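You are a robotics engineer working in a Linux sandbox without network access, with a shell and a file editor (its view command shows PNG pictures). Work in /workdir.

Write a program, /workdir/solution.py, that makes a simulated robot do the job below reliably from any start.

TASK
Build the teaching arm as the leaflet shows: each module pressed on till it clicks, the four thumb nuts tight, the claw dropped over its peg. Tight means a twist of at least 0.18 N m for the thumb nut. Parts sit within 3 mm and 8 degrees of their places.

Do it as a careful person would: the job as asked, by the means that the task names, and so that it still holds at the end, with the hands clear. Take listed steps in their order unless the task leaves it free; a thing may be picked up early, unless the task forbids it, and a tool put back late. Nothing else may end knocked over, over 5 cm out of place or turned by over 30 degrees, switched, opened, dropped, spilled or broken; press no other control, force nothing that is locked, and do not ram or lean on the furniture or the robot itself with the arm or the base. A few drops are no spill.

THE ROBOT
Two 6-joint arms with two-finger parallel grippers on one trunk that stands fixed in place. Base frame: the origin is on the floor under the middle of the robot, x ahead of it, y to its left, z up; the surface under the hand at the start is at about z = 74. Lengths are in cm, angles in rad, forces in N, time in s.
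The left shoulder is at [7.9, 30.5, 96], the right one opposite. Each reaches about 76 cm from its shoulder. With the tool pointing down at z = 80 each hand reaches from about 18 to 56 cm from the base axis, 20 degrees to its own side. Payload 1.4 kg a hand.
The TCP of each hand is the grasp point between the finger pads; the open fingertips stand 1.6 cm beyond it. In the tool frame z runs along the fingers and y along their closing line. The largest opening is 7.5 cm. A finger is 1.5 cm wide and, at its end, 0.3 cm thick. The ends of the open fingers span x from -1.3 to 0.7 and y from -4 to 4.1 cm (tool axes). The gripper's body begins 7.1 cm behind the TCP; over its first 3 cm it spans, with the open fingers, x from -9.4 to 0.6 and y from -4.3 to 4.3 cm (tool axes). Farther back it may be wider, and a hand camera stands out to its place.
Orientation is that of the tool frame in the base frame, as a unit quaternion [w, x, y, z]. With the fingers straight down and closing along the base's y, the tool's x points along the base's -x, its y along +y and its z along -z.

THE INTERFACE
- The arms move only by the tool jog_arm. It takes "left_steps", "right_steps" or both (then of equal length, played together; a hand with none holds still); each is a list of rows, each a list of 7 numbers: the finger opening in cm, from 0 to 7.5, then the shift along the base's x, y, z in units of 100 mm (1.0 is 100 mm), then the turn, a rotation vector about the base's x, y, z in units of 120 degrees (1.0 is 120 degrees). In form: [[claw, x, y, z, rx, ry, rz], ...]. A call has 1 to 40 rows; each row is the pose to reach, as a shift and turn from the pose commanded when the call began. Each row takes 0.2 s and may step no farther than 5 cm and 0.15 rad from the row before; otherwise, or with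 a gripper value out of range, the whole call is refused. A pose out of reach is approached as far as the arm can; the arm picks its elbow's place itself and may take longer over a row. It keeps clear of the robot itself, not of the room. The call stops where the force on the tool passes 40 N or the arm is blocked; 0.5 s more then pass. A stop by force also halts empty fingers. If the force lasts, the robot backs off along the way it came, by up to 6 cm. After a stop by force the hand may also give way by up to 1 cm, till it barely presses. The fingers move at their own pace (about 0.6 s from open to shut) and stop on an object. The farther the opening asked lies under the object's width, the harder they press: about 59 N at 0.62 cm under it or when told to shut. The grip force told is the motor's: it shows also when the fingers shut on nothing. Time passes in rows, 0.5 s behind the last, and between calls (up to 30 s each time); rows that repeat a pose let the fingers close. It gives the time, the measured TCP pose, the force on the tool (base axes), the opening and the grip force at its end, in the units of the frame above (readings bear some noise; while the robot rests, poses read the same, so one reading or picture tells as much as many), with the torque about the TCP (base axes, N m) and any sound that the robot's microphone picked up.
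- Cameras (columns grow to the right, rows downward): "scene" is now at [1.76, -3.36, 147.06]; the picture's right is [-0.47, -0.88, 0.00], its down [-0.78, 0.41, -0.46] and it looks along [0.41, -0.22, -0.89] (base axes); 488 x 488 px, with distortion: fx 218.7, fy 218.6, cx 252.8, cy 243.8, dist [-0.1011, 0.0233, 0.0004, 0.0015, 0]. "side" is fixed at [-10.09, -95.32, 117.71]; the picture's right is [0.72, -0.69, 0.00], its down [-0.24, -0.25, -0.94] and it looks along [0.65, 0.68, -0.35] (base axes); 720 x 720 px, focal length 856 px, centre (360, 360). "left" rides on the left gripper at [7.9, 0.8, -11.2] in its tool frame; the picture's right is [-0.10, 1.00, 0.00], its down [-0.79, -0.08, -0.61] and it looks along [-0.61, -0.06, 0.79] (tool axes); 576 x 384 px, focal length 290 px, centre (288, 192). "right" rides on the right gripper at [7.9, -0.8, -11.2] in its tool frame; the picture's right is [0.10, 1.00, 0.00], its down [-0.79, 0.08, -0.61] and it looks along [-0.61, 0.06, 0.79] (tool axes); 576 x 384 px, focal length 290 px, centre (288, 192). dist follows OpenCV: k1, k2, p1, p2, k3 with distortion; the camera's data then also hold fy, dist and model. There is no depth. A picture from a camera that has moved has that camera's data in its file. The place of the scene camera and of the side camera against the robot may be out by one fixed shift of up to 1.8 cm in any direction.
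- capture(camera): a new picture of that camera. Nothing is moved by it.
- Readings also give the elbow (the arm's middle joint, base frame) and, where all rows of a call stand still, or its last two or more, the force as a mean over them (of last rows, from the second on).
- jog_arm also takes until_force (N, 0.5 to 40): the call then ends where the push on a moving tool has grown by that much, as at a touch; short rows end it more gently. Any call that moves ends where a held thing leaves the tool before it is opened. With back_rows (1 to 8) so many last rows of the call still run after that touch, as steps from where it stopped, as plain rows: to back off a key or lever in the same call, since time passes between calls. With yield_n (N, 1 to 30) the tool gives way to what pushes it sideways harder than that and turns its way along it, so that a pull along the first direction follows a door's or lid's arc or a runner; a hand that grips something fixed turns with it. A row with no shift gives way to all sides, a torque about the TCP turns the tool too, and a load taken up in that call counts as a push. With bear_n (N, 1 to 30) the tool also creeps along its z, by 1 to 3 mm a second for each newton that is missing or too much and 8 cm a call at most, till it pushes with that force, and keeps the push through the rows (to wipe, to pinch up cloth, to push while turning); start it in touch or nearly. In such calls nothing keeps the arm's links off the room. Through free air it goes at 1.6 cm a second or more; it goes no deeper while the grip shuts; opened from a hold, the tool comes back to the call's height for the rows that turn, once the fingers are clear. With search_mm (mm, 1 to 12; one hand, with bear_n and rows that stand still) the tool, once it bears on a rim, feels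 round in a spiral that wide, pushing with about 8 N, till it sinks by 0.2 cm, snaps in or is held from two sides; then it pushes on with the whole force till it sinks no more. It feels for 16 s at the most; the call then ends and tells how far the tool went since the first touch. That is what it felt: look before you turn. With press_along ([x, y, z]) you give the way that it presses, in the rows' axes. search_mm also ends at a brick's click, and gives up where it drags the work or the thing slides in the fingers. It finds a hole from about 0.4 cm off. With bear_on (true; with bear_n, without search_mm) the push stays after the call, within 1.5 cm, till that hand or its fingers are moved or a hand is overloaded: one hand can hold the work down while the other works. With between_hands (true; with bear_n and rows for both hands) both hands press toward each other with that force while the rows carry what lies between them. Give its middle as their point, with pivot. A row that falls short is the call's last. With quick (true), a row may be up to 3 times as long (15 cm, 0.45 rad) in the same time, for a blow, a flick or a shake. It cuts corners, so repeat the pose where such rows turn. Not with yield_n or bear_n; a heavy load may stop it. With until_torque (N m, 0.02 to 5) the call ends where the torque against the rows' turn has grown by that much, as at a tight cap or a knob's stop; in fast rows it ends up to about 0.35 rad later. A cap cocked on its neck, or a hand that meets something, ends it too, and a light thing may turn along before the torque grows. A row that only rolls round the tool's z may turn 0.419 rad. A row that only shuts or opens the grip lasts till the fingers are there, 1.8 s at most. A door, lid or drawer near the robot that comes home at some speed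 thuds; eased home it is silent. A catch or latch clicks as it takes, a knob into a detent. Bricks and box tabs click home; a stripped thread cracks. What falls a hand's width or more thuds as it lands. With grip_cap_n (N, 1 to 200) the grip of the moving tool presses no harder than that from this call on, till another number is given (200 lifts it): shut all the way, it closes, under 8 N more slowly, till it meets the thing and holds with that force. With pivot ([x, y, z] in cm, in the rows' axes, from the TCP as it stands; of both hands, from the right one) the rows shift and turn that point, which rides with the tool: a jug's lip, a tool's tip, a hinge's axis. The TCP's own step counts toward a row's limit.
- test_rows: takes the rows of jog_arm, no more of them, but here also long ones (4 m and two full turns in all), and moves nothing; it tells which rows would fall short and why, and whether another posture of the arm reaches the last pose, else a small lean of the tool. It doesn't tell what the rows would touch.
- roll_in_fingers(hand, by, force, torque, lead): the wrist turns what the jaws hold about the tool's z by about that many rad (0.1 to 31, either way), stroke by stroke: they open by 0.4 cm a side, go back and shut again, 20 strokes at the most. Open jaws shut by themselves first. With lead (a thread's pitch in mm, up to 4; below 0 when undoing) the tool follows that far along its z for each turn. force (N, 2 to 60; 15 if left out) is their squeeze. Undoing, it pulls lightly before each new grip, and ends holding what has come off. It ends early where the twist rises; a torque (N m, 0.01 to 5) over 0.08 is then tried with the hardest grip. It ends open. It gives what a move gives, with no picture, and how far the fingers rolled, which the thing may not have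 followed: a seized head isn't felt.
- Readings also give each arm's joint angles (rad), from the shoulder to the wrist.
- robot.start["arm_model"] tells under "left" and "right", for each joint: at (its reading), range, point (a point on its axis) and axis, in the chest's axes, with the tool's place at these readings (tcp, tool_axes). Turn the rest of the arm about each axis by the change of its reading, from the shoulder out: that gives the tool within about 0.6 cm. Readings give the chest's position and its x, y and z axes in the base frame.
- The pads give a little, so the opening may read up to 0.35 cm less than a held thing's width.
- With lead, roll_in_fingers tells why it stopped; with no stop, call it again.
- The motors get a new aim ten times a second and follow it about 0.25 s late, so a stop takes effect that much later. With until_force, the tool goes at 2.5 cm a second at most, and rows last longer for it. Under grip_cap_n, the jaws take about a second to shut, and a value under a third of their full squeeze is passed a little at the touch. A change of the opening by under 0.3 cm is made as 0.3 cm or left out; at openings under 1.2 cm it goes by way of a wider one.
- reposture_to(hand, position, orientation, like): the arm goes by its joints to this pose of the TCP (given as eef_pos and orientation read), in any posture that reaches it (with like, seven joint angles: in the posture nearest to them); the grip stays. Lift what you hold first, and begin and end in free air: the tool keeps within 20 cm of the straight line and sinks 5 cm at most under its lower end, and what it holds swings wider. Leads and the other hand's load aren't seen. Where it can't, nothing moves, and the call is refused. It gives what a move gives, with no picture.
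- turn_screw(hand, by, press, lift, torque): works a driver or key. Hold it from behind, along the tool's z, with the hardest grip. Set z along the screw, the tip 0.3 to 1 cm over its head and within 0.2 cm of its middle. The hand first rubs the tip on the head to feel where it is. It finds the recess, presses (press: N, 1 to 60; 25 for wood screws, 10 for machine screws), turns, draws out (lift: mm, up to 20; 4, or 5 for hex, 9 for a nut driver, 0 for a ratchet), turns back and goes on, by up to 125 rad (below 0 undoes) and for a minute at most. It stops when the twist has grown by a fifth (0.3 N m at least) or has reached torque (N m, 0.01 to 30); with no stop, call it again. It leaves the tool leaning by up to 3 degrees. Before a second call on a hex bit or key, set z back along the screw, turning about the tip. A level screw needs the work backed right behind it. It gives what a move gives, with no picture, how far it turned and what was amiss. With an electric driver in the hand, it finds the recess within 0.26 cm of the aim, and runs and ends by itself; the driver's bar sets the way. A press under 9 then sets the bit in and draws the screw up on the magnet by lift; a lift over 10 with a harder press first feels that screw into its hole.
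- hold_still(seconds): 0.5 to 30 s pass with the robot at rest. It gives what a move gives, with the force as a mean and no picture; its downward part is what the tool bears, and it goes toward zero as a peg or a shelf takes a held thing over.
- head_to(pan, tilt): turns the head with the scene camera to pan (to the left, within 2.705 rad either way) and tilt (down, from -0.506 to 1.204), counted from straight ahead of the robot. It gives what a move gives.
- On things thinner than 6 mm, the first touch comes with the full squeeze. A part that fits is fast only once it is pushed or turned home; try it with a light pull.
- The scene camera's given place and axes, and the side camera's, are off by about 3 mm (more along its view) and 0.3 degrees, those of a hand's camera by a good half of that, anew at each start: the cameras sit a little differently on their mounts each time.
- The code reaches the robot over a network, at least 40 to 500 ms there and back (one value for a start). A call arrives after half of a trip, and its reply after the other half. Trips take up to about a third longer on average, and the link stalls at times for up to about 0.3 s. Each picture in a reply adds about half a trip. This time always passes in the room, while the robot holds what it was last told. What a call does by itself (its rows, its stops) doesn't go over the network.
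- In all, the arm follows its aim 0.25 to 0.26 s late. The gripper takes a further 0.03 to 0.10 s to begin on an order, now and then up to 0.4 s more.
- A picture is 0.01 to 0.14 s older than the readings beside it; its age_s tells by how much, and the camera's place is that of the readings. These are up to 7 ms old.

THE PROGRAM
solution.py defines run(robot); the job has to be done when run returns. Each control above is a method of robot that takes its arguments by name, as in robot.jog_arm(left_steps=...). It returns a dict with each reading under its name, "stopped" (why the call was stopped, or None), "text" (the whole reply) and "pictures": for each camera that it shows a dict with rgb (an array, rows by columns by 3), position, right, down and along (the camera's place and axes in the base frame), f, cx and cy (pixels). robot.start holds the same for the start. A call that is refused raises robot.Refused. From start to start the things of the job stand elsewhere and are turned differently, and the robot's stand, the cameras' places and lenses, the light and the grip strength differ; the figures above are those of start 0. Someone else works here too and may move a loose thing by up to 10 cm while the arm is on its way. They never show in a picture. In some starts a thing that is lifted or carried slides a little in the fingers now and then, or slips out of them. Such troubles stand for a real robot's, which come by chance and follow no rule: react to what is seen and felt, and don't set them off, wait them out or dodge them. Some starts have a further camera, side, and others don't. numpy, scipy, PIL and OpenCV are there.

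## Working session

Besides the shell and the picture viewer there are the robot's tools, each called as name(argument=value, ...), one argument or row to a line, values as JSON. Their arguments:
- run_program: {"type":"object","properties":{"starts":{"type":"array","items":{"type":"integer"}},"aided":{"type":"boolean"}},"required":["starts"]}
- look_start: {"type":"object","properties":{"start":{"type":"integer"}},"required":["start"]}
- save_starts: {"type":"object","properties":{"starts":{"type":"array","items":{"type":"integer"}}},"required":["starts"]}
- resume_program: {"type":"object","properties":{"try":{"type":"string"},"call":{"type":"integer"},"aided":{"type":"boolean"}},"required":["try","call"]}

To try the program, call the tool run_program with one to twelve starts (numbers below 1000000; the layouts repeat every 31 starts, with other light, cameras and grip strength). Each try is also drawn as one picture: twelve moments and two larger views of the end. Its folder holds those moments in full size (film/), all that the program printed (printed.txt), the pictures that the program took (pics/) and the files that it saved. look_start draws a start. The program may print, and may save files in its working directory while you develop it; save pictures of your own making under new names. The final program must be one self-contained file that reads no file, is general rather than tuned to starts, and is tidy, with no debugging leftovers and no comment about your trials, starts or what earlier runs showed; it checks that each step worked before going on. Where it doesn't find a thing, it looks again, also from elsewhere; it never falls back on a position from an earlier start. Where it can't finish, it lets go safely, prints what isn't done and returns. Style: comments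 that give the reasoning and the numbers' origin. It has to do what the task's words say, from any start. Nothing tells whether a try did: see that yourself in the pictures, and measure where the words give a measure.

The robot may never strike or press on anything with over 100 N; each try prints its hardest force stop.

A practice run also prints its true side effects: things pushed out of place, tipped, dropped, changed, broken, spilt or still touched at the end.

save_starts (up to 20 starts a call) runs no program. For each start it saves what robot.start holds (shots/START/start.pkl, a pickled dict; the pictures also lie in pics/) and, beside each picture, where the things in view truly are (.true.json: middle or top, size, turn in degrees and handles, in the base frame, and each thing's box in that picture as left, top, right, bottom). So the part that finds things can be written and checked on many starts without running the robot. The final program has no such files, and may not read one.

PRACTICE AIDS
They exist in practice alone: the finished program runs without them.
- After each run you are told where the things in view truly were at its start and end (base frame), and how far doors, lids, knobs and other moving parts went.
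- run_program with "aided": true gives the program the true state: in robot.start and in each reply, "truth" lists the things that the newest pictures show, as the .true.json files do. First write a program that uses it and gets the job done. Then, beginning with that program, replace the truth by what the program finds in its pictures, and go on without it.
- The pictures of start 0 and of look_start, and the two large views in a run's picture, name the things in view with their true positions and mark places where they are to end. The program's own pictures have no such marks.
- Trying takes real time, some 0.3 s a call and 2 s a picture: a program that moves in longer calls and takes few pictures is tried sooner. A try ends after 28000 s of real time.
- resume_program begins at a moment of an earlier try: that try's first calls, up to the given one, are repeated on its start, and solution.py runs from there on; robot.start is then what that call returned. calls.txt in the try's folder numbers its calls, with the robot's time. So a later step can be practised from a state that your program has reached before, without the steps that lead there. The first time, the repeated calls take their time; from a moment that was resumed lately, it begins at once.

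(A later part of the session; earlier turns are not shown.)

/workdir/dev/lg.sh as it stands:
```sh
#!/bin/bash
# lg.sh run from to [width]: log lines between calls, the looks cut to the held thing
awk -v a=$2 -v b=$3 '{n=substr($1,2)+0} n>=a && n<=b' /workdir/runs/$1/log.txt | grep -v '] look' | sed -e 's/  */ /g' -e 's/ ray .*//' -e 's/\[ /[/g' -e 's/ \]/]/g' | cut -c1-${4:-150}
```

```bash
cd /workdir/dev; ./lg.sh 024_start47 0 200 170
```

```text
[0 356s] ===== strokes nut 1 left tilt 50 sweep 95 secs 164
[2 360s] nut 0.58 tq [0.02 0.07 -0.04] grip 0.0 3.87 F [4.2 -1.9 -1.] off (-3.34 1.58 2.46|0.3 1.1 -0.4) base [59.38 -1.44] -91.0
[4 362s] nut 0.58 tq [-0.01 0.01 0.01] grip 0.1 3.87 F [0.6 -0.7 0.8] off (0.11 -0.20 0.21|-0.2 -0.2 0.6) base [59.36 -1.29] -91.1
[5 367s] HEARD None stopped in row 13 (left hand): the held thing left the tool; the commanded pose is now the measured one
[6 369s] SETBACK nut 1 stopped in row 13 (left hand): the held thing left the tool; the commanded pose is now the measured one | fit:2301 tighten:2285 run:2040 run_down:2
[6 369s] ===== strokes nut 1 left tilt 50 sweep 100 secs 160
[8 371s] nut 0.58 tq [-0.03 -0.1 0.] grip 0.1 3.78 F [5.2 -1.8 -1.8] off (-2.88 1.50 2.66|0.0 -0.5 -0.5) base [59.34 -1.42] -91.1
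[10 373s] nut 0.59 tq [0.01 -0.08 -0.06] grip 0.1 3.78 F [-6.4 2.4 1.4] off (0.14 -0.05 0.30|-0.3 -0.1 0.7) base [59.33 -1.39] -91.1
[12 378s] nut 0.57 tq [0.05 0.06 0.1] grip 17.9 2.41 F [8.6 -3. 2.5] off (0.21 -0.56 0.33|-1.5 -1.0 -1.0) base [59.45 -1.31] -91.0
[13 384s] HEARD None stopped in row 19 (left hand): the held thing left the tool; the commanded pose is now the measured one
[14 386s] SETBACK nut 1 stopped in row 19 (left hand): the held thing left the tool; the commanded pose is now the measured one | fit:2301 tighten:2285 run:2040 run_down:
[14 386s] ===== strokes nut 1 left tilt 50 sweep 95 secs 164
[16 387s] nut 0.55 tq [0.03 0.02 -0.07] grip 0.1 3.8 F [7. -2. -1.5] off (-2.99 1.73 2.20|0.4 0.7 -0.3) base [59.36 -1.44] -91.0
[18 390s] nut 0.54 tq [-0.03 -0.06 -0.03] grip 0.0 3.8 F [-6.8 1.9 1.4] off (0.04 -0.03 0.54|0.1 -0.2 0.6) base [59.33 -1.45] -90.9
[20 394s] nut 0.53 tq [0.01 0.1 0.08] grip 20.0 2.42 F [7.1 -2.7 3.2] off (0.24 -0.63 0.19|-1.6 -0.7 -0.6) base [59.44 -1.35] -90.8
[23 405s] nut 0.52 tq [-0.06 0.05 0.04] grip 0.0 2.11 F [7.3 -1.9 5.1] off (0.94 -0.61 0.95|-2.9 -2.0 -1.1) base [59.39 -1.28] -90.3
[26 416s] nut 0.47 tq [-0.01 0.13 0.03] grip 19.6 2.4 F [3.6 -5.2 1.4] off (0.32 -0.82 0.15|-1.8 0.1 -0.8) base [59.32 -1.15] -89.7
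[29 427s] nut 0.44 tq [-0.02 -0.05 0.03] grip 0.1 2.1 F [-0.1 0.4 5.4] off (1.61 -0.03 1.02|-1.4 -2.7 0.4) base [59.13 -1.24] -88.8
[32 437s] nut 0.46 tq [0.03 -0.04 0.07] grip 0.1 2.15 F [1.4 0.8 3.1] off (1.17 0.24 0.77|-0.8 -3.3 0.8) base [59.14 -1.35] -89.4
[35 448s] nut 0.47 tq [0.05 0.01 0.08] grip 0.1 2.12 F [1.1 1.1 5.2] off (1.18 0.24 0.77|-0.6 -2.5 0.5) base [59.15 -1.42] -89.6
[38 459s] nut 0.50 tq [0.02 -0.03 0.09] grip 0.0 2.08 F [-1.2 1. 4.1] off (1.14 0.22 0.80|-0.5 -3.0 0.7) base [59.26 -1.45] -90.2
[41 469s] nut 0.51 tq [0.02 0.04 0.05] grip 0.1 2.15 F [2. 2.4 8.5] off (1.21 0.24 0.78|-0.7 -2.4 0.3) base [59.3 -1.48] -90.4
[44 480s] nut 0.53 tq [0.03 0.02 0.03] grip 0.0 2.1 F [5.8 1.8 6.3] off (1.14 0.21 0.81|-1.0 -3.1 0.4) base [59.4 -1.47] -90.9
[47 490s] guess nut 1 0.45 [64.14 5.3 79.84] -116
[47 490s] find nut 1 0.93 (array([72.8, -19.6, 74.]), 0)
[47 490s] guess nut 1 0.0 [72.83 -19.65 74.01] -34
[47 490s] find nut 1 0.83 (array([71.4, -17.3, 75.3]), 90)
[47 490s] guess nut 1 0.42 [71.36 -17.34 75.29] -20
[48 495s] SETBACK nut 1 the nut 1 is not where it was | fit:2301 tighten:2285 run:2040 run_down:2024 see:1990 confirm:1145
[48 495s] SEEK nut 1 [63.4 7.38 80.3]
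[50 498s] guess nut 1 0.75 [63.55 7.32 80.04] -108
[50 498s] ===== strokes nut 1 left tilt 50 sweep 95 secs 164
[52 501s] nut 0.47 tq [0.05 0.09 0.07] grip 0.1 3.8 F [6.2 -2.3 -1.5] off (-3.29 1.26 2.30|0.1 1.1 0.6) base [59.46 -1.14] -91.2
[54 503s] nut 0.48 tq [-0.05 -0.07 0.02] grip 0.2 3.8 F [-6.1 2.4 1.6] off (0.15 0.01 0.40|-0.2 -0.8 0.1) base [59.43 -1.22] -91.2
[56 508s] nut 0.49 tq [0.07 0.25 0.09] grip 19.5 2.42 F [3. -4.2 0.7] off (0.06 -0.06 -0.07|0.1 -0.2 0.3) base [59.6 -1.12] -91.6
[60 528s] nut 0.45 tq [-0.06 0.07 0.08] grip 19.5 2.38 F [-0.2 -4.9 -0.6] off (0.35 -0.87 0.44|-2.0 -0.4 -1.0) base [59.61 -0.99] -91.2
[63 540s] nut 0.45 tq [-0.05 0.06 0.] grip 0.1 2.09 F [6.4 0.5 6.7] off (1.27 0.06 1.02|-2.2 -2.2 0.1) base [59.48 -1.12] -90.8
[66 550s] nut 0.48 tq [0. 0.03 0.07] grip 0.1 2.07 F [4.3 1.8 6.] off (1.12 0.25 0.80|-0.7 -2.8 0.5) base [59.49 -1.27] -91.0
[69 562s] nut 0.51 tq [0. 0.05 0.05] grip 0.1 2.16 F [2.7 -1.4 7.7] off (0.29 -0.34 1.06|-2.1 -2.1 -0.4) base [59.75 -1.21] -92.5
[73 583s] nut 0.46 tq [0.04 0.07 0.13] grip 19.5 2.4 F [7.2 -4. 2.9] off (0.25 -0.63 0.26|-1.7 -0.8 -1.5) base [59.95 -1.09] -92.9
[77 604s] nut 0.47 tq [0.01 -0.01 0.08] grip 0.1 2.08 F [-3.8 0.2 2.1] off (0.96 0.27 0.94|-0.6 -4.0 0.5) base [60.26 -1.1] -94.8
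[81 631s] nut 0.46 tq [-0.01 0.03 0.03] grip 0.0 2.11 F [5.3 -2.1 4.7] off (0.89 -0.73 1.03|-2.6 -2.8 -1.6) base [60.45 -0.94] -94.0
[85 654s] nut 0.46 tq [-0.02 0.04 0.03] grip 0.1 2.12 F [4.8 -0.3 7.4] off (1.27 0.09 1.03|-1.9 -2.6 0.2) base [60.38 -1.09] -93.9
[89 677s] guess base 0.79 [60.94 -1.23 73.99] -97
[89 677s] nut 0.46 tq [-0.02 0.11 0.1] grip 19.2 2.41 F [8.2 -2.1 3.] off (0.06 -0.14 0.38|-1.4 -2.5 -0.8) base [60.94 -1.23] -96.9
[90 682s] SETBACK nut 1 the arm cannot reach that far | fit:2301 tighten:2285 run:2040 run_down:2023 stroke:2003 play:1982 rows_for:1015
[90 682s] ===== strokes nut 1 left tilt 55 sweep 90 secs 172
[92 688s] nut 0.43 tq [0.04 0.08 -0.04] grip 0.2 3.81 F [0.7 0.4 2.5] off (-2.93 1.39 2.72|0.2 0.6 -0.1) base [60.66 -1.3] -96.3
[94 690s] nut 0.41 tq [-0.02 -0.06 -0.06] grip 0.1 3.81 F [-6.4 2.2 0.8] off (0.27 -0.09 0.27|-0.2 -0.4 0.6) base [60.61 -1.25] -96.2
[96 694s] guess nut 1 0.58 [65.57 5.27 79.91] -111
[96 694s] find nut 1 0.0 False
[97 698s] SETBACK nut 1 the nut 1 is not where it was | fit:2301 tighten:2285 run:2040 run_down:2024 see:1990 confirm:1145
[97 698s] real 650 cpu 16
```

```bash
cd /workdir; ls; ls src dev; wc -l src/*; ls runs | tail -20
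```

```text
dev
old
pics
runs
shots
solution.py
src
start0
v
dev:
W0.pkl
W1.pkl
W10.pkl
W11.pkl
W12.pkl
W13.pkl
W14.pkl
W15.pkl
W16.pkl
W17.pkl
W18.pkl
W19.pkl
W2.pkl
W20.pkl
W21.pkl
W22.pkl
W23.pkl
W24.pkl
W25.pkl
W26.pkl
W27.pkl
W29.pkl
W3.pkl
W4.pkl
W5.pkl
W6.pkl
W7.pkl
W8.pkl
W9.pkl
__pycache__
a.txt
an2.py
an3.py
an4.py
arm.py
b.txt
ba0.py
ba1.py
ba2.py
brief.py
cam0_0.pkl
cam0_18.pkl
cam0_24.pkl
col.json
col.py
col0.json
col2.py
coldata.pkl
coldata2.pkl
comp.py
core.py
fr.pkl
fr.py
kin.py
kk.py
lagan.py
lay.py
leaf.py
lg.sh
lib.py
m_cam.py
m_common.py
m_e1.py
m_e2.py
m_e3.py
m_e4.py
m_e5.py
m_e6.py
m_e7.py
m_e8.py
m_full.py
m_survey.py
m_sv.py
mk.py
names.py
ovs.py
par.json
q1.py
q2.py
q3.py
q4.py
q5.py
rec.py
shapes.py
showcalls.py
state.pkl
sv1.pkl
sv11.pkl
sv14.pkl
sv17.pkl
sv2.pkl
sv21.pkl
sv26.pkl
sv29.pkl
sv3.pkl
sv5.pkl
sv7.pkl
sv9.pkl
sv_sum.py
t1.py
t_far.py
t_off.py
t_plan.py
t_sp.py
t_survey.py
t_sv.py
t_sw.py
t_w.py
t_x.py
t_y.py
t_z.py
tools.py
vis.py
vw.py

src:
a_geometry.py
b_shapes.py
c_vision.py
d_belief.py
e_arm.py
f_world.py
g_plan.py
h_job.py
   271 src/a_geometry.py
    74 src/b_shapes.py
   214 src/c_vision.py
   196 src/d_belief.py
   281 src/e_arm.py
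   317 src/f_world.py
   368 src/g_plan.py
   614 src/h_job.py
  2335 total
018_start20
018_start22
018_start23
018_start24
018_start25
018_start27
019_start28
020_start31
020_start32
020_start34
020_start41
020_start47
020_start48
020_start49
020_start53
021_start47
022_start47
023_start47
024_start47
tmp
```

```bash
cd /workdir; cat src/h_job.py
```

```text
# ---------------------------------------------------------------- setting a part on

class Hunt:
    """Where a socket may truly take its peg, given where it was seen to stand on the rim."""

    STEP = .02
    GRID = np.stack(np.meshgrid(*[np.arange(-15, 16) * STEP] * 2), -1)
    PLAY = .06          # the clearance of the kit's joints, and about the scatter of a move

    def __init__(self, cov):
        self.odds = np.exp(-.5 * (self.GRID @ np.linalg.inv(cov) * self.GRID).sum(-1))

    def missed(self, at):
        self.odds *= 1 - .75 * np.exp(-(abs(self.GRID - at).max(-1) / self.PLAY) ** 4)

    def best(self):
        chance = cv2.GaussianBlur(self.odds, (0, 0), self.PLAY / self.STEP)
        return self.GRID.reshape(-1, 2)[chance.argmax()]


def watch(world, arm, touched=False):
    """A picture with a part in the hand. A touch bends the arm in ways that it doesn't read."""
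    thing, kalman = arm.held, world.kalman
    kalman.loosen(thing, [.01, .005, .01, .1 * DEG, .25 * DEG, .1 * DEG])
    if touched:
        kalman.loosen(arm.tool, spread6(.08, .08, .25, .25))
        kalman.loosen(world['base'], spread6(.03, 0, 0, .2))
    view = arm.capture()
    return view, world.follow_held(arm, view)


def let_go(arm, opening, distance, rest=None, ease=None):
    """Opens and draws back along the fingers from the pose rest, after easing to a command."""
    arm.held = None
    rest, ease = arm.tool.pose if rest is None else rest, arm.aim if ease is None else ease
    poses = np.array(arm.line([back(rest, distance)], 1.1, start=rest))
    rows = [ease] * 3 + arm.rows_for(poses[arm.room(arm.joints_for(poses)) > -.05])
    arm.jog(rows + rows[-1:], [arm.opening] * 2 + [opening] * (len(rows) - 1))
    arm.unsettle(0)


class Fitting:
    """Sets the part that a hand holds onto its seat."""

    # Blur makes the held part look a little larger, and so nearer to the camera, than it is.
    NEARER = .04

    def __init__(self, world, part, plan, engaged):
        self.world, self.part, self.plan, self.arm = world, part, plan, plan.arm
        self.thing, self.host = world[part.name], world[part.host]
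        self.seat = part.seat @ plan.spin
        self.aside = np.zeros(2)
        # Whether the part is on its peg, and the pose and command at which the hand leaves it.
        self.engaged, self.rest, self.ease = engaged, None, None

    def in_hand(self):
        ray = unit(self.thing.local[:3, 3] - self.arm.camera.local[:3, 3])
        return pose(self.NEARER * ray) @ self.thing.local

    def goal(self, height, aside=None, twist=0.):
        """The tool's pose that has the part this high over its seat."""
        aside = self.aside if aside is None else aside
        return (self.host.pose @ pose((*aside, height)) @ self.seat @ pose(yaw=twist)
                @ inv(self.in_hand()))

    def see(self, touched=False):
        """The part's shift from its seat, from a new picture."""
        view, supports = watch(self.world, self.arm, touched)
        if not touched:
            self.world.confirm(self.arm, view, supports, self.world['base'])
        if self.thing.support < .3 and not self.engaged:
            raise Setback('it does not show in the hand')
        T = inv(self.host.pose) @ self.arm.tool.pose @ self.in_hand()
        log('  see', sys._getframe(1).f_code.co_name, 'T' if touched else 'F', fmt(step_between(self.seat, T)), 'F', self.arm.force, 'aim', self.aside, 'ray', unit(move(inv(self.host.pose), self.thing.pose[:3, 3]) - move(inv(self.host.pose), self.arm.camera.pose[:3, 3])))   #DEV
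        return T[:3, 3] - self.seat[:3, 3]

    def bear(self, force):
        return self.arm.give(-UP * force, self.thing.pose[:3, 3])

    def enter(self):
        """Gets the socket over its peg: aims by eye, lowers, and tries again after a miss.

        The joints have no chamfer and little more play than a move of the arm scatters.
        """
        arm, depth = self.arm, self.part.depth
        self.see()
        hunt = None
        for _ in range(12):
            # Coming from above leaves the joints' friction as it will be on the way down.
            over = [self.goal(depth + 1.2)] if hunt else []
            for _ in range(3):
                arm.steer(*over, self.goal(depth + .7), stride=.6)
                over, shift = [], self.see()
                if np.linalg.norm(shift[:2] - self.aside) < .35 and shift[2] > depth + .2:
                    break
            if not hunt:
                slopes = self.thing.within(self.host)[1][:2]
                hunt = Hunt(2 * slopes @ self.world.kalman.cov @ slopes.T + .04 ** 2 * np.eye(2))
            arm.steer(self.goal(depth + .45), self.goal(depth - .45), stride=.2, free=False)
            for may_slide in (self.plan.grip.hold.width > 1.38, False):
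                shift = self.see(touched=True)
                if self.is_in(shift):
                    return
                if shift[2] < depth + .15:
                    hunt.missed(shift[:2])
                self.aside = hunt.best()
                if not may_slide or shift[2] > depth + .35:
                    break
                self.slide(shift[:2])
        raise Setback('it does not go onto its seat')

    def is_in(self, shift):
        if self.part.kind == 'nut':
            return np.linalg.norm(shift[:2]) < .12 and shift[2] < .7 and self.catch_thread()
        self.engaged = shift[2] < self.part.depth - .18 and np.linalg.norm(shift[:2]) < .35
        if self.engaged:
            self.aside = .7 * shift[:2]
        return self.engaged

    def slide(self, start):
        """Drags the part from the rim across the socket's place and back, bearing on it lightly.

        The soft arm winds up by about half a centimetre before the part follows.
        """
        way = self.aside - start
        far = np.linalg.norm(way) + .55
        spots = [start + unit(way) * s for s in np.r_[np.arange(.1, far, .11), far, far]]
        poses = [self.goal(self.part.depth - .1, spot) for spot in spots + [self.aside]]
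        self.arm.jog([q + self.bear(3.5) for q in self.arm.rows_for(poses)])

    def catch_thread(self):
        """Gives the nut its first turn, and tries with a light pull whether it has taken."""
        arm = self.arm
        twists = np.linspace(0, FIRST_TURN, 8)[1:]
        rows = arm.rows_for([self.goal(self.part.depth - .1, twist=twist) for twist in twists])
        rows = [q + self.bear(4) for q in rows]
        self.rest = self.goal(self.part.depth - .08, twist=FIRST_TURN)
        self.engaged, self.ease = True, rows[-1] - self.bear(4)
        arm.jog(rows + [arm.rows_for([raised(self.rest, .15)])[0] - self.bear(3.5)] * 2)
        self.engaged = self.see(touched=True)[2] < self.part.depth + .1
        return self.engaged

    def push(self):
        """Pushes the part home: till it clicks, or as hard as its kind needs."""
        arm, part = self.arm, self.part
        # The stiffest click takes 24 N, and the arm stops by itself at 40 N.
        enough = {'spacer': 0, 'claw': 0, 'deck': 8, 'battery': 20}.get(part.kind, 29)
        for _ in range(4):
            self.rest = self.goal(0)
            rows = arm.rows_for(arm.line([self.rest], .45))
            # Friction leaves the hand bearing a little at that command, so it can't undo a click.
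            self.ease, rows = rows[-1], [q + self.bear(2.5) for q in rows]
            force, goal = 2.5, min(enough, 20) + 2
            while goal < 56:
                rows += [self.ease + self.bear(f) for f in np.arange(goal, force, -6)[::-1]]
                arm.jog(rows + rows[-1:])
                log('  push', goal, arm.force, arm.clicks, fmt(step_between(self.rest, arm.tool.pose)))   #DEV
                if arm.clicks or arm.force[2] > enough - 1 or enough < 10:
                    break
                rows, force, goal = [], goal, goal + np.clip(enough + 2 - arm.force[2], 3, 8)
            if arm.clicks:
                return
            if enough > 10:
                arm.jog([self.ease + self.bear(4)] * 2)
            shift = self.see(touched=True)
            # A spacer drops the last bit by itself.
            if shift[2] < (.7 if part.kind == 'spacer' else .13) and not part.clicks:
                return
            if shift[2] < .13 and self.holds_fast():
                return
            if shift[2] > part.depth - .1:
                self.engaged = False
                break
            self.wiggle(shift[2])
        raise Setback('it does not go home')

    def holds_fast(self):
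        self.arm.jog([self.arm.rows_for([self.goal(.15)])[0] - self.bear(2.5)] * 3)
        return self.see(touched=True)[2] < .15

    def wiggle(self, height):
        """Frees a part that sticks on its way down."""
        angles = np.arange(1, 17) * np.pi / 4
        poses = [self.goal(height - .1, .3 * np.array([np.cos(a), np.sin(a)]), DEG * np.sin(a / 2))
                 for a in angles] + [self.goal(height - .1, np.zeros(2))]
        self.arm.jog([q + self.bear(5) for q in self.arm.rows_for(poses)])
        self.aside = np.zeros(2)

    def leave(self, height, doubt):
        """Lets go of the part on its peg, and looks at how high it has stayed."""
        thing = self.thing
        thing.rest_on(self.host, raised(self.seat, height), spread6(.07, doubt, .7, 1.5))
        self.world.kalman.loosen(self.world['base'], spread6(.1, 0, 0, .6))
        let_go(self.arm, self.plan.release, self.plan.grip.standoff - 1, self.rest, self.ease)
        support = self.world.study(self.arm, self.arm.capture()).get(thing, SURE)
        log('  released', fmt(step_between(self.seat, thing.local)), round(float(support), 2), 'clicks', self.arm.clicks)   #DEV
        # A click is proof enough, and a spacer can't leave its stud.
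        if support < .3 and not self.arm.clicks and self.part.kind != 'spacer':
            thing.found = False
            raise Setback('it does not show on its seat')

    def run(self):
        arm, part = self.arm, self.part
        arm.clicks = 0
        try:
            if not self.engaged:
                self.enter()
            if part.kind != 'nut':
                self.push()
        except Setback:
            # Moving off with a part that is on its peg would drag the whole base along.
            if self.engaged:
                self.rest = self.ease = None
                self.leave(part.depth if part.kind == 'nut' else min(part.depth / 2, .5), .3)
            else:
                arm.steer(raised(arm.tool.pose, 2.), free=False)
            raise
        self.leave(part.depth - .08 if part.kind == 'nut' else 0, .15)


# ---------------------------------------------------------------- running a nut down

class Tightening:
    """Turns a nut that has caught its thread, stroke by stroke, till it is tight.

    The pads slip on the nut at about 0.012 N m for each newton of squeeze. That limits the twist
    to less than what would turn the whole base on the table (about 0.6 N m).
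    """

    WIDTH, OPEN = 2.45, 3.8
    # A free nut reads up to 0.13 N m from the joints' friction; tight is 0.18 more than that.
    FREE, TIGHT = .17, .33
    # In long sweeps the joints trail their commands by this much more than in small steps.
    FRICTION = 1.8

    def __init__(self, world, part, swing, squeeze):
        self.world, self.part, self.swing, self.arm = world, part, swing, swing.arm
        self.nut, self.squeeze = world[part.name], squeeze
        self.middle = self.heading = (swing.first + swing.last) / 2

    def opening_for(self, force):
        """The squeeze is full at 0.62 cm under the width."""
        return self.WIDTH - .62 * force / self.squeeze

    def height(self):
        return self.nut.local[2, 3] - self.part.seat[2, 3]

    def at(self, heading):
        place = move(self.world['base'].pose, raised(self.part.seat, max(self.height(), 0))[:3, 3])
        return self.swing.at(place, heading)

    def arc(self, end):
        """The headings of the rows that swing the hand on to this one."""
        count = int(np.ceil(abs(end - self.heading) / self.swing.stride))
        headings, self.heading = np.linspace(self.heading, end, count + 1)[1:], end
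        return list(headings)

    def play(self, headings, openings=None):
        self.arm.jog(self.arm.rows_for(self.at(np.array(headings)), self.FRICTION), openings, True)

    def see(self):
        world, arm = self.world, self.arm
        world.kalman.loosen(self.nut, spread6(.01, .08, .2, 0))
        world.kalman.loosen(arm.tool, spread6(.08, .08, .25, .25))
        world.kalman.loosen(world['base'], spread6(.1, 0, 0, .6))
        view = arm.capture()
        world.confirm(arm, view, world.study(arm, view), self.nut)
        log('  nut %.2f'%self.height(), 'tq', arm.torque, 'grip', arm.squeeze, arm.gap, 'F', arm.force, 'off', fmt(step_between(self.at(self.heading), arm.tool.pose)), 'base', world['base'].pose[:2, 3], '%.1f'%(yaw_of(world['base'].pose) / DEG))   #DEV
        if self.nut.parent is not world['base'] or lean_of(self.nut.pose) > .2:
            raise Setback('it has come off its stud')

    def stroke(self, first, last, force, count=1):
        """Opens, swings back, grips and turns; it ends still gripping, so the twist can be read."""
        headings, openings = [], []
        for _ in range(count):
            returning = [self.heading, *self.arc(first)]
            turning = [first, *self.arc(last), last]
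            headings += returning + turning
            openings += [self.OPEN] * len(returning) + [self.opening_for(force)] * len(turning)
        self.play(headings, openings)

    def prove(self, force):
        """Turns on in small steps with a firmer grip; returns the greatest twist that it meets."""
        self.stroke(self.middle + 15 * DEG, self.middle + 5 * DEG, force)
        twists = [self.arm.torque[2]]
        while max(twists) < self.TIGHT and len(twists) < 8 and self.heading > self.swing.last:
            if len(twists) >= 3 and max(twists) < self.FREE:
                break
            self.play(self.arc(self.heading - 5 * DEG))
            twists.append(self.arm.torque[2])
        log('  prove', force, np.array(twists), self.arm.squeeze)   #DEV
        return max(twists)

    def run_down(self):
        arm, swing, force = self.arm, self.swing, 40
        sweep = swing.first - swing.last
        count = int(np.clip(220 * DEG / sweep, 1, 4))
        # Three times the seven turns of the thread are allowed for.
        for round_ in range(int(42 * np.pi / sweep / count)):
            self.stroke(swing.first, swing.last, 27, count if round_ else 1)
            self.see()
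            # The pictures give the height to about a turn of the 0.8 mm thread.
            if self.height() < .13 and (arm.torque[2] > self.FREE or round_ % 2) or (
                    self.height() < .3 and arm.torque[2] > .22):
                twist = self.prove(force)
                if twist >= self.TIGHT:
                    return
                force += 8 * (twist > .22)
        raise Setback('it does not get tight')

    def run(self):
        arm = self.arm
        self.see()
        try:
            arm.steer(back(self.at(self.heading), 3.5), self.at(self.heading), friction=self.FRICTION)
            self.see()
            self.run_down()
        finally:
            # Opening before anything else, as the least turn back would slacken it.
            let_go(arm, self.OPEN, 3.5)
        self.see()


# ---------------------------------------------------------------- the job

class Job:
    def __init__(self, robot):
        self.robot, self.world = robot, World(robot)
        self.chance, self.failures = np.random.default_rng(0), 0
        self.squeeze, self.last_arm = {}, None
        self.done = []

    def whim(self, count):
        return self.chance.uniform(0, .5 * min(self.failures, 3), count)

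    # ---- getting about

    def park(self, arm):
        side = np.sign(arm.foot[1])
        T = pose((30, 42 * side, 99), tool_axes(20 * DEG * side, 5 * DEG))
        if np.linalg.norm(step_between(T, arm.tool.pose)[:3]) > 11:
            travel(self.world, arm, arm.inverse(T))

    def bring(self, arm, q, opening=None):
        for other in self.world.arms:
            if other is not arm:
                self.park(other)
        travel(self.world, arm, q, opening)
        self.last_arm = arm

    def view_of(self, arm, spot, **how):
        """A picture of a spot, or None if the arm can't get one."""
        q = vantage(self.world, arm, np.array(spot, float), **how)
        if q is None:
            return None
        self.bring(arm, q, WIDEST)
        return arm.capture()

    # ---- finding

    def survey(self):
        """Finds the base, then photographs the table to both sides of it."""
        world = self.world
        right, left = world.arms
        for y in (-12, -35, 5, -55):
            view = self.view_of(right, (50, y, TABLE_Z))
            world.take_tint(right, [view])
            merit, T = world.sight_base(right, view)
            if merit > .25:
                break
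        else:
            raise Setback('the base is not to be seen')
        shots = [(right, view)]
        for arm, offsets in ((right, ((14, -8), (16, -32), (-6, -14), (-6, -34))),
                             (left, ((0, 0), (14, 16), (16, 36), (-6, 14), (-6, 36)))):
            for offset in offsets:
                view = self.view_of(arm, (*(T[:2, 3] + offset), TABLE_Z))
                shots += [(arm, view)] if view else []
        world.survey(shots)
        for name in SOUGHT:
            if not world[name].known:
                try:
                    self.seek(world[name])
                except Setback as setback:
                    print(f'{setback}; it will be sought again later')

    def seek(self, thing):
        """Looks for a lost thing: around its last place from several sides, then everywhere."""
        world = self.world
        thing = next(t for t in thing.chain()[::-1] if not t.found)
        base, last = world['base'].pose[:3, 3], thing.pose[:3, 3]
        views = []
        if last.any():
            views = [(last, 17, 0), ((*last[:2], TABLE_Z), 23, .6), ((*last[:2], TABLE_Z), 23, -.6)]
        spots = [base + (dx, dy, 0) for dx in (-14, 2, 18) for dy in (-42, -21, 0, 21, 42)]
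        spots.sort(key=lambda spot: np.linalg.norm(spot - last))
        views += [(spot, 20, swing) for swing in (0, .6) for spot in spots]
        log('SEEK', thing.name, last)   #DEV
        for spot, height, swing in views:
            arm = min(world.arms, key=lambda arm: np.linalg.norm(arm.foot - spot))
            view = self.view_of(arm, spot, height=height, swing=swing)
            if view:
                world.study(arm, view)
                if world.recover(arm, view, thing):
                    return
        raise Setback(f'the {thing.name} is not to be seen')

    # ---- handling

    def pick(self, part, plan):
        world, arm, grip = self.world, plan.arm, plan.grip
        thing, planned = world[part.name], world[part.name].pose
        standoff = grip.standoff
        self.bring(arm, arm.joints_for(back(planned @ grip.pose, standoff)), plan.opening)
        for far in (True, False):
            view = arm.capture()
            world.confirm(arm, view, world.study(arm, view), thing)
            if far and part.kind == 'disc' and thing.parent is None:
                world.read_peg(arm, view, thing)
            moved = step_between(planned, thing.pose)
            log('  approach', fmt(step_between(arm.tool.pose, thing.pose @ grip.pose)), 'moved', fmt(moved))   #DEV
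            if np.linalg.norm(moved[:3]) > 2 or np.linalg.norm(moved[3:]) > 12 * DEG:
                raise Setback('it lies elsewhere than thought', blame=False)
            if far:
                arm.steer(*(back(thing.pose @ grip.pose, d) for d in (standoff - .8, 2.2)), stride=1.2)
        rows = arm.rows_for(arm.line([back(thing.pose @ grip.pose, d) for d in (1.5, 0)], .8))
        arm.jog(rows + rows[-1:] * 3, [plan.opening] * (len(rows) + 1) + [0, 0])
        log('  gripped', arm.gap, arm.squeeze, arm.force, fmt(step_between(arm.tool.pose, thing.pose @ grip.pose)))   #DEV
        if not grip.hold.width - .43 < arm.gap < grip.width + .27:
            self.world.kalman.loosen(thing, spread6(.5, .1, 2, 8))
            let_go(arm, plan.opening, standoff)
            raise Setback(f'the fingers met something {arm.gap:.1f} cm wide')
        self.squeeze[arm] = arm.squeeze
        if world['stand'].parent is thing:
            world['stand'].attach(None)
        thing.attach(arm.tool)
        arm.held, thing.support, self.grip = thing, 0, grip
        self.square_up(arm, thing, grip)

    def lift(self, arm, rise):
        world, thing = self.world, arm.held
        arm.steer(raised(arm.tool.pose, rise), stride=1.2)
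        world.kalman.loosen(thing, [.04, .01, .04, .1 * DEG, .4 * DEG, .1 * DEG])
        before = thing.local   #DEV
        watch(world, arm)
        log('  lifted', fmt(step_between(before, thing.local)), round(float(thing.support), 2), arm.gap)   #DEV

    def square_up(self, arm, thing, grip):
        """Feeds in that shutting the fingers has centred the part and laid it flat to the pads."""
        kalman, flat_sided = self.world.kalman, grip.hold.closing is not None
        yaw = 6 if flat_sided else 2 if thing.kind == 'disc' else 0
        # A part that is met askew either turns to the pads or stays wedged by its corners.
        if grip.skew and arm.gap < grip.hold.width + .1:
            thing.local = thing.local @ pose(grip.centre, yaw=grip.skew) @ pose(-grip.centre)
        elif grip.skew:
            flat_sided = False
        kalman.loosen(thing, [.05 + .4 * abs(grip.skew), .4, .03, 2 * DEG, .7 * DEG, yaw * DEG],
                      thing.local[:3, :3] @ about(2, grip.heading))
        T, slopes = thing.within(arm.tool)
        lever = T[:3, :3] @ grip.centre
        rows = [(slopes[:3] - cross_matrix(lever) @ slopes[3:])[1]]
        residuals, spread = [-(T[:3, 3] + lever)[1]], [.04]
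        for axis in [UP] + flat_sided * [about(2, grip.heading)[:, 0]]:
            along = T[:3, :3] @ axis
            rows.append(-(cross_matrix(along) @ slopes[3:])[1])
            residuals.append(-along[1])
            spread.append(.4 * DEG)
        kalman.observe(np.array(rows), np.array(residuals), spread)

    def put_down(self, arm, spot, opening):
        """Sets the held part on the table, feeling for it."""
        world, thing = self.world, arm.held
        self.bring(arm, arm.joints_for(raised(spot, 2.5) @ inv(thing.local)))
        watch(world, arm)
        arm.steer(raised(spot, .7) @ inv(thing.local), stride=.7)
        unloaded = arm.force[2]
        for height in (-.1, -.4, -.7, -1.):
            arm.steer(raised(spot, height) @ inv(thing.local), stride=.3, free=False)
            log('  down', height, arm.force, unloaded)   #DEV
            if arm.force[2] > unloaded + 3:
                break
        thing.rest_on(None, on_table(thing.pose), spread6(.3, .03, .2, 3))
        let_go(arm, opening, self.grip.standoff)
        view = arm.capture()
        world.confirm(arm, view, world.study(arm, view), thing)

    def free_hands(self):
        """After a setback: sets down what a hand still holds, and draws the hands back."""
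        world = self.world
        for arm in world.arms:
            thing = arm.held
            if thing:
                arm.jog([arm.aim] * 2)
            if thing and arm.gap < self.grip.hold.width - .6:
                # It has slipped out, and lies somewhere below.
                thing.rest_on(None, on_table(thing.pose), spread6(1, .05, .5, 6))
                arm.held, thing.found = None, False
            elif thing:
                arm.steer(raised(arm.tool.pose, 2.), free=False)
                spots = free_spots(world, thing)
                cost = strain(arm, spots @ inv(thing.local), 3.5)
                for k in np.argsort(cost)[:40]:
                    opening, free = hand_room(world, arm, thing, [raised(spots[k], .4) @ inv(thing.local)],
                                              self.grip, 2.5, (1.4,))
                    if free > 0:
                        self.put_down(arm, spots[k], opening)
                        break
            elif clearance(world, arm, arm.q, arm.gap)[0] < .5:
                let_go(arm, max(arm.opening, min(arm.gap + 1.2, WIDEST)), 4)

    # ---- one part after another

    def height_on(self, part):
        """How high a part stands over its seat; infinite if it is somewhere else."""
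        thing = self.world[part.name]
        shift = (inv(self.world[part.host].pose) @ thing.pose)[:3, 3] - part.seat[:3, 3]
        return shift[2] if thing.known and np.linalg.norm(shift[:2]) < .3 else np.inf

    def is_on(self, part):
        return -.5 < self.height_on(part) < (.75 if part.kind == 'nut' else .26)

    def set_on(self, part):
        """Takes a part to its seat, by way of the table where that gives a much better grip."""
        world, thing = self.world, self.world[part.name]
        if lean_of(thing.pose) > .5:
            raise Setback('it has toppled over')
        engaged = 0 < self.height_on(part) < part.depth - .1
        for _ in range(3):
            target = world[part.host].pose @ part.seat
            plan = plan_move(world, part, thing.pose, target, True, self.whim)
            cost = plan.cost if plan else np.inf
            stopover = cost > 1.6 and not engaged and plan_stopover(
                world, part, thing.pose, target, self.whim)
            if not stopover or stopover[0] + 1.2 > cost:
                break
            _, spot, plan = stopover
            log('===== stopover', part.name, plan.arm.side, round(plan.grip.heading / DEG), round(plan.grip.tilt / DEG), round(plan.grip.skew / DEG), 'cost %.1f -> %.1f' % (cost, stopover[0]), spot[:2, 3])   #DEV
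            self.pick(part, plan)
            self.lift(plan.arm, 3.5)
            self.put_down(plan.arm, on_table(spot @ plan.spin @ plan.grip.pose @ thing.local),
                          plan.release)
            plan = None
        if not plan:
            raise Setback('no hand can take it to its seat')
        log('=====', part.name, plan.arm.side, round(plan.grip.heading / DEG), round(plan.grip.tilt / DEG), 'cost %.1f' % plan.cost, plan.opening, plan.release)   #DEV
        self.pick(part, plan)
        fitting = Fitting(world, part, plan, engaged)
        if not engaged:
            self.lift(plan.arm, 3.5)
            self.bring(plan.arm, plan.arm.joints_for(fitting.goal(part.depth + 2)))
        fitting.run()

    def tighten(self, part):
        world = self.world
        swing = plan_swing(world, world[part.name], (world['base'].pose @ part.seat)[:3, 3],
                           Tightening.OPEN, self.last_arm)
        arm = swing.arm
        log('===== strokes', part.name, arm.side, 'tilt', round(swing.grip.tilt / DEG), 'sweep', round((swing.first - swing.last) / DEG), 'secs', round(swing.seconds()))   #DEV
        dump(self, f'j{ROBOT.n}_tig{part.name[-1]}.pkl')   #DEV
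        tightening = Tightening(world, part, swing, self.squeeze.get(arm, 55.))
        self.bring(arm, arm.joints_for(back(tightening.at(tightening.heading), 4.5)), Tightening.OPEN)
        tightening.run()

    def fit(self, part):
        """Gets one part on, starting afresh after each setback. Returns whether it is on."""
        thing, self.failures = self.world[part.name], 0
        for attempt in range(14):
            try:
                if attempt:
                    self.free_hands()
                for needed in (self.world['base'], thing):
                    while not needed.known:
                        self.seek(needed)
                if not self.is_on(part):
                    self.set_on(part)
                if self.is_on(part):
                    if part.kind == 'nut':
                        self.tighten(part)
                    return True
            except (Setback, self.robot.Refused) as setback:
                print(f'{part.name}: {setback}')
                log('SETBACK', part.name, setback, '|', ' '.join(f'{f.name}:{f.lineno}' for f in traceback.extract_tb(setback.__traceback__)))   #DEV
                self.failures += getattr(setback, 'blame', True)
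                if self.failures > 4:
                    break
        return False

    def run(self):
        try:
            self.survey()
            self.build()
        except (Setback, self.robot.Refused) as setback:
            print(setback)
        self.finish()

    def build(self):
        for part in PARTS[len(self.done):]:
            dump(self, f'j{ROBOT.n}_{part.name[:3] + part.name[-1]}.pkl')   #DEV
            if not self.fit(part):
                break
            self.done.append(part)

    def finish(self):
        """Lets go of everything, takes the hands clear and says what is not done."""
        for step in (self.free_hands, *(lambda arm=arm: self.park(arm) for arm in self.world.arms)):
            try:
                step()
            except (Setback, self.robot.Refused) as setback:
                print(setback)
        missing = [part.name for part in PARTS if part not in self.done]
        print('Not done: ' + ', '.join(missing) if missing else 'The teaching arm is built.')
        log('END', missing)   #DEV
```

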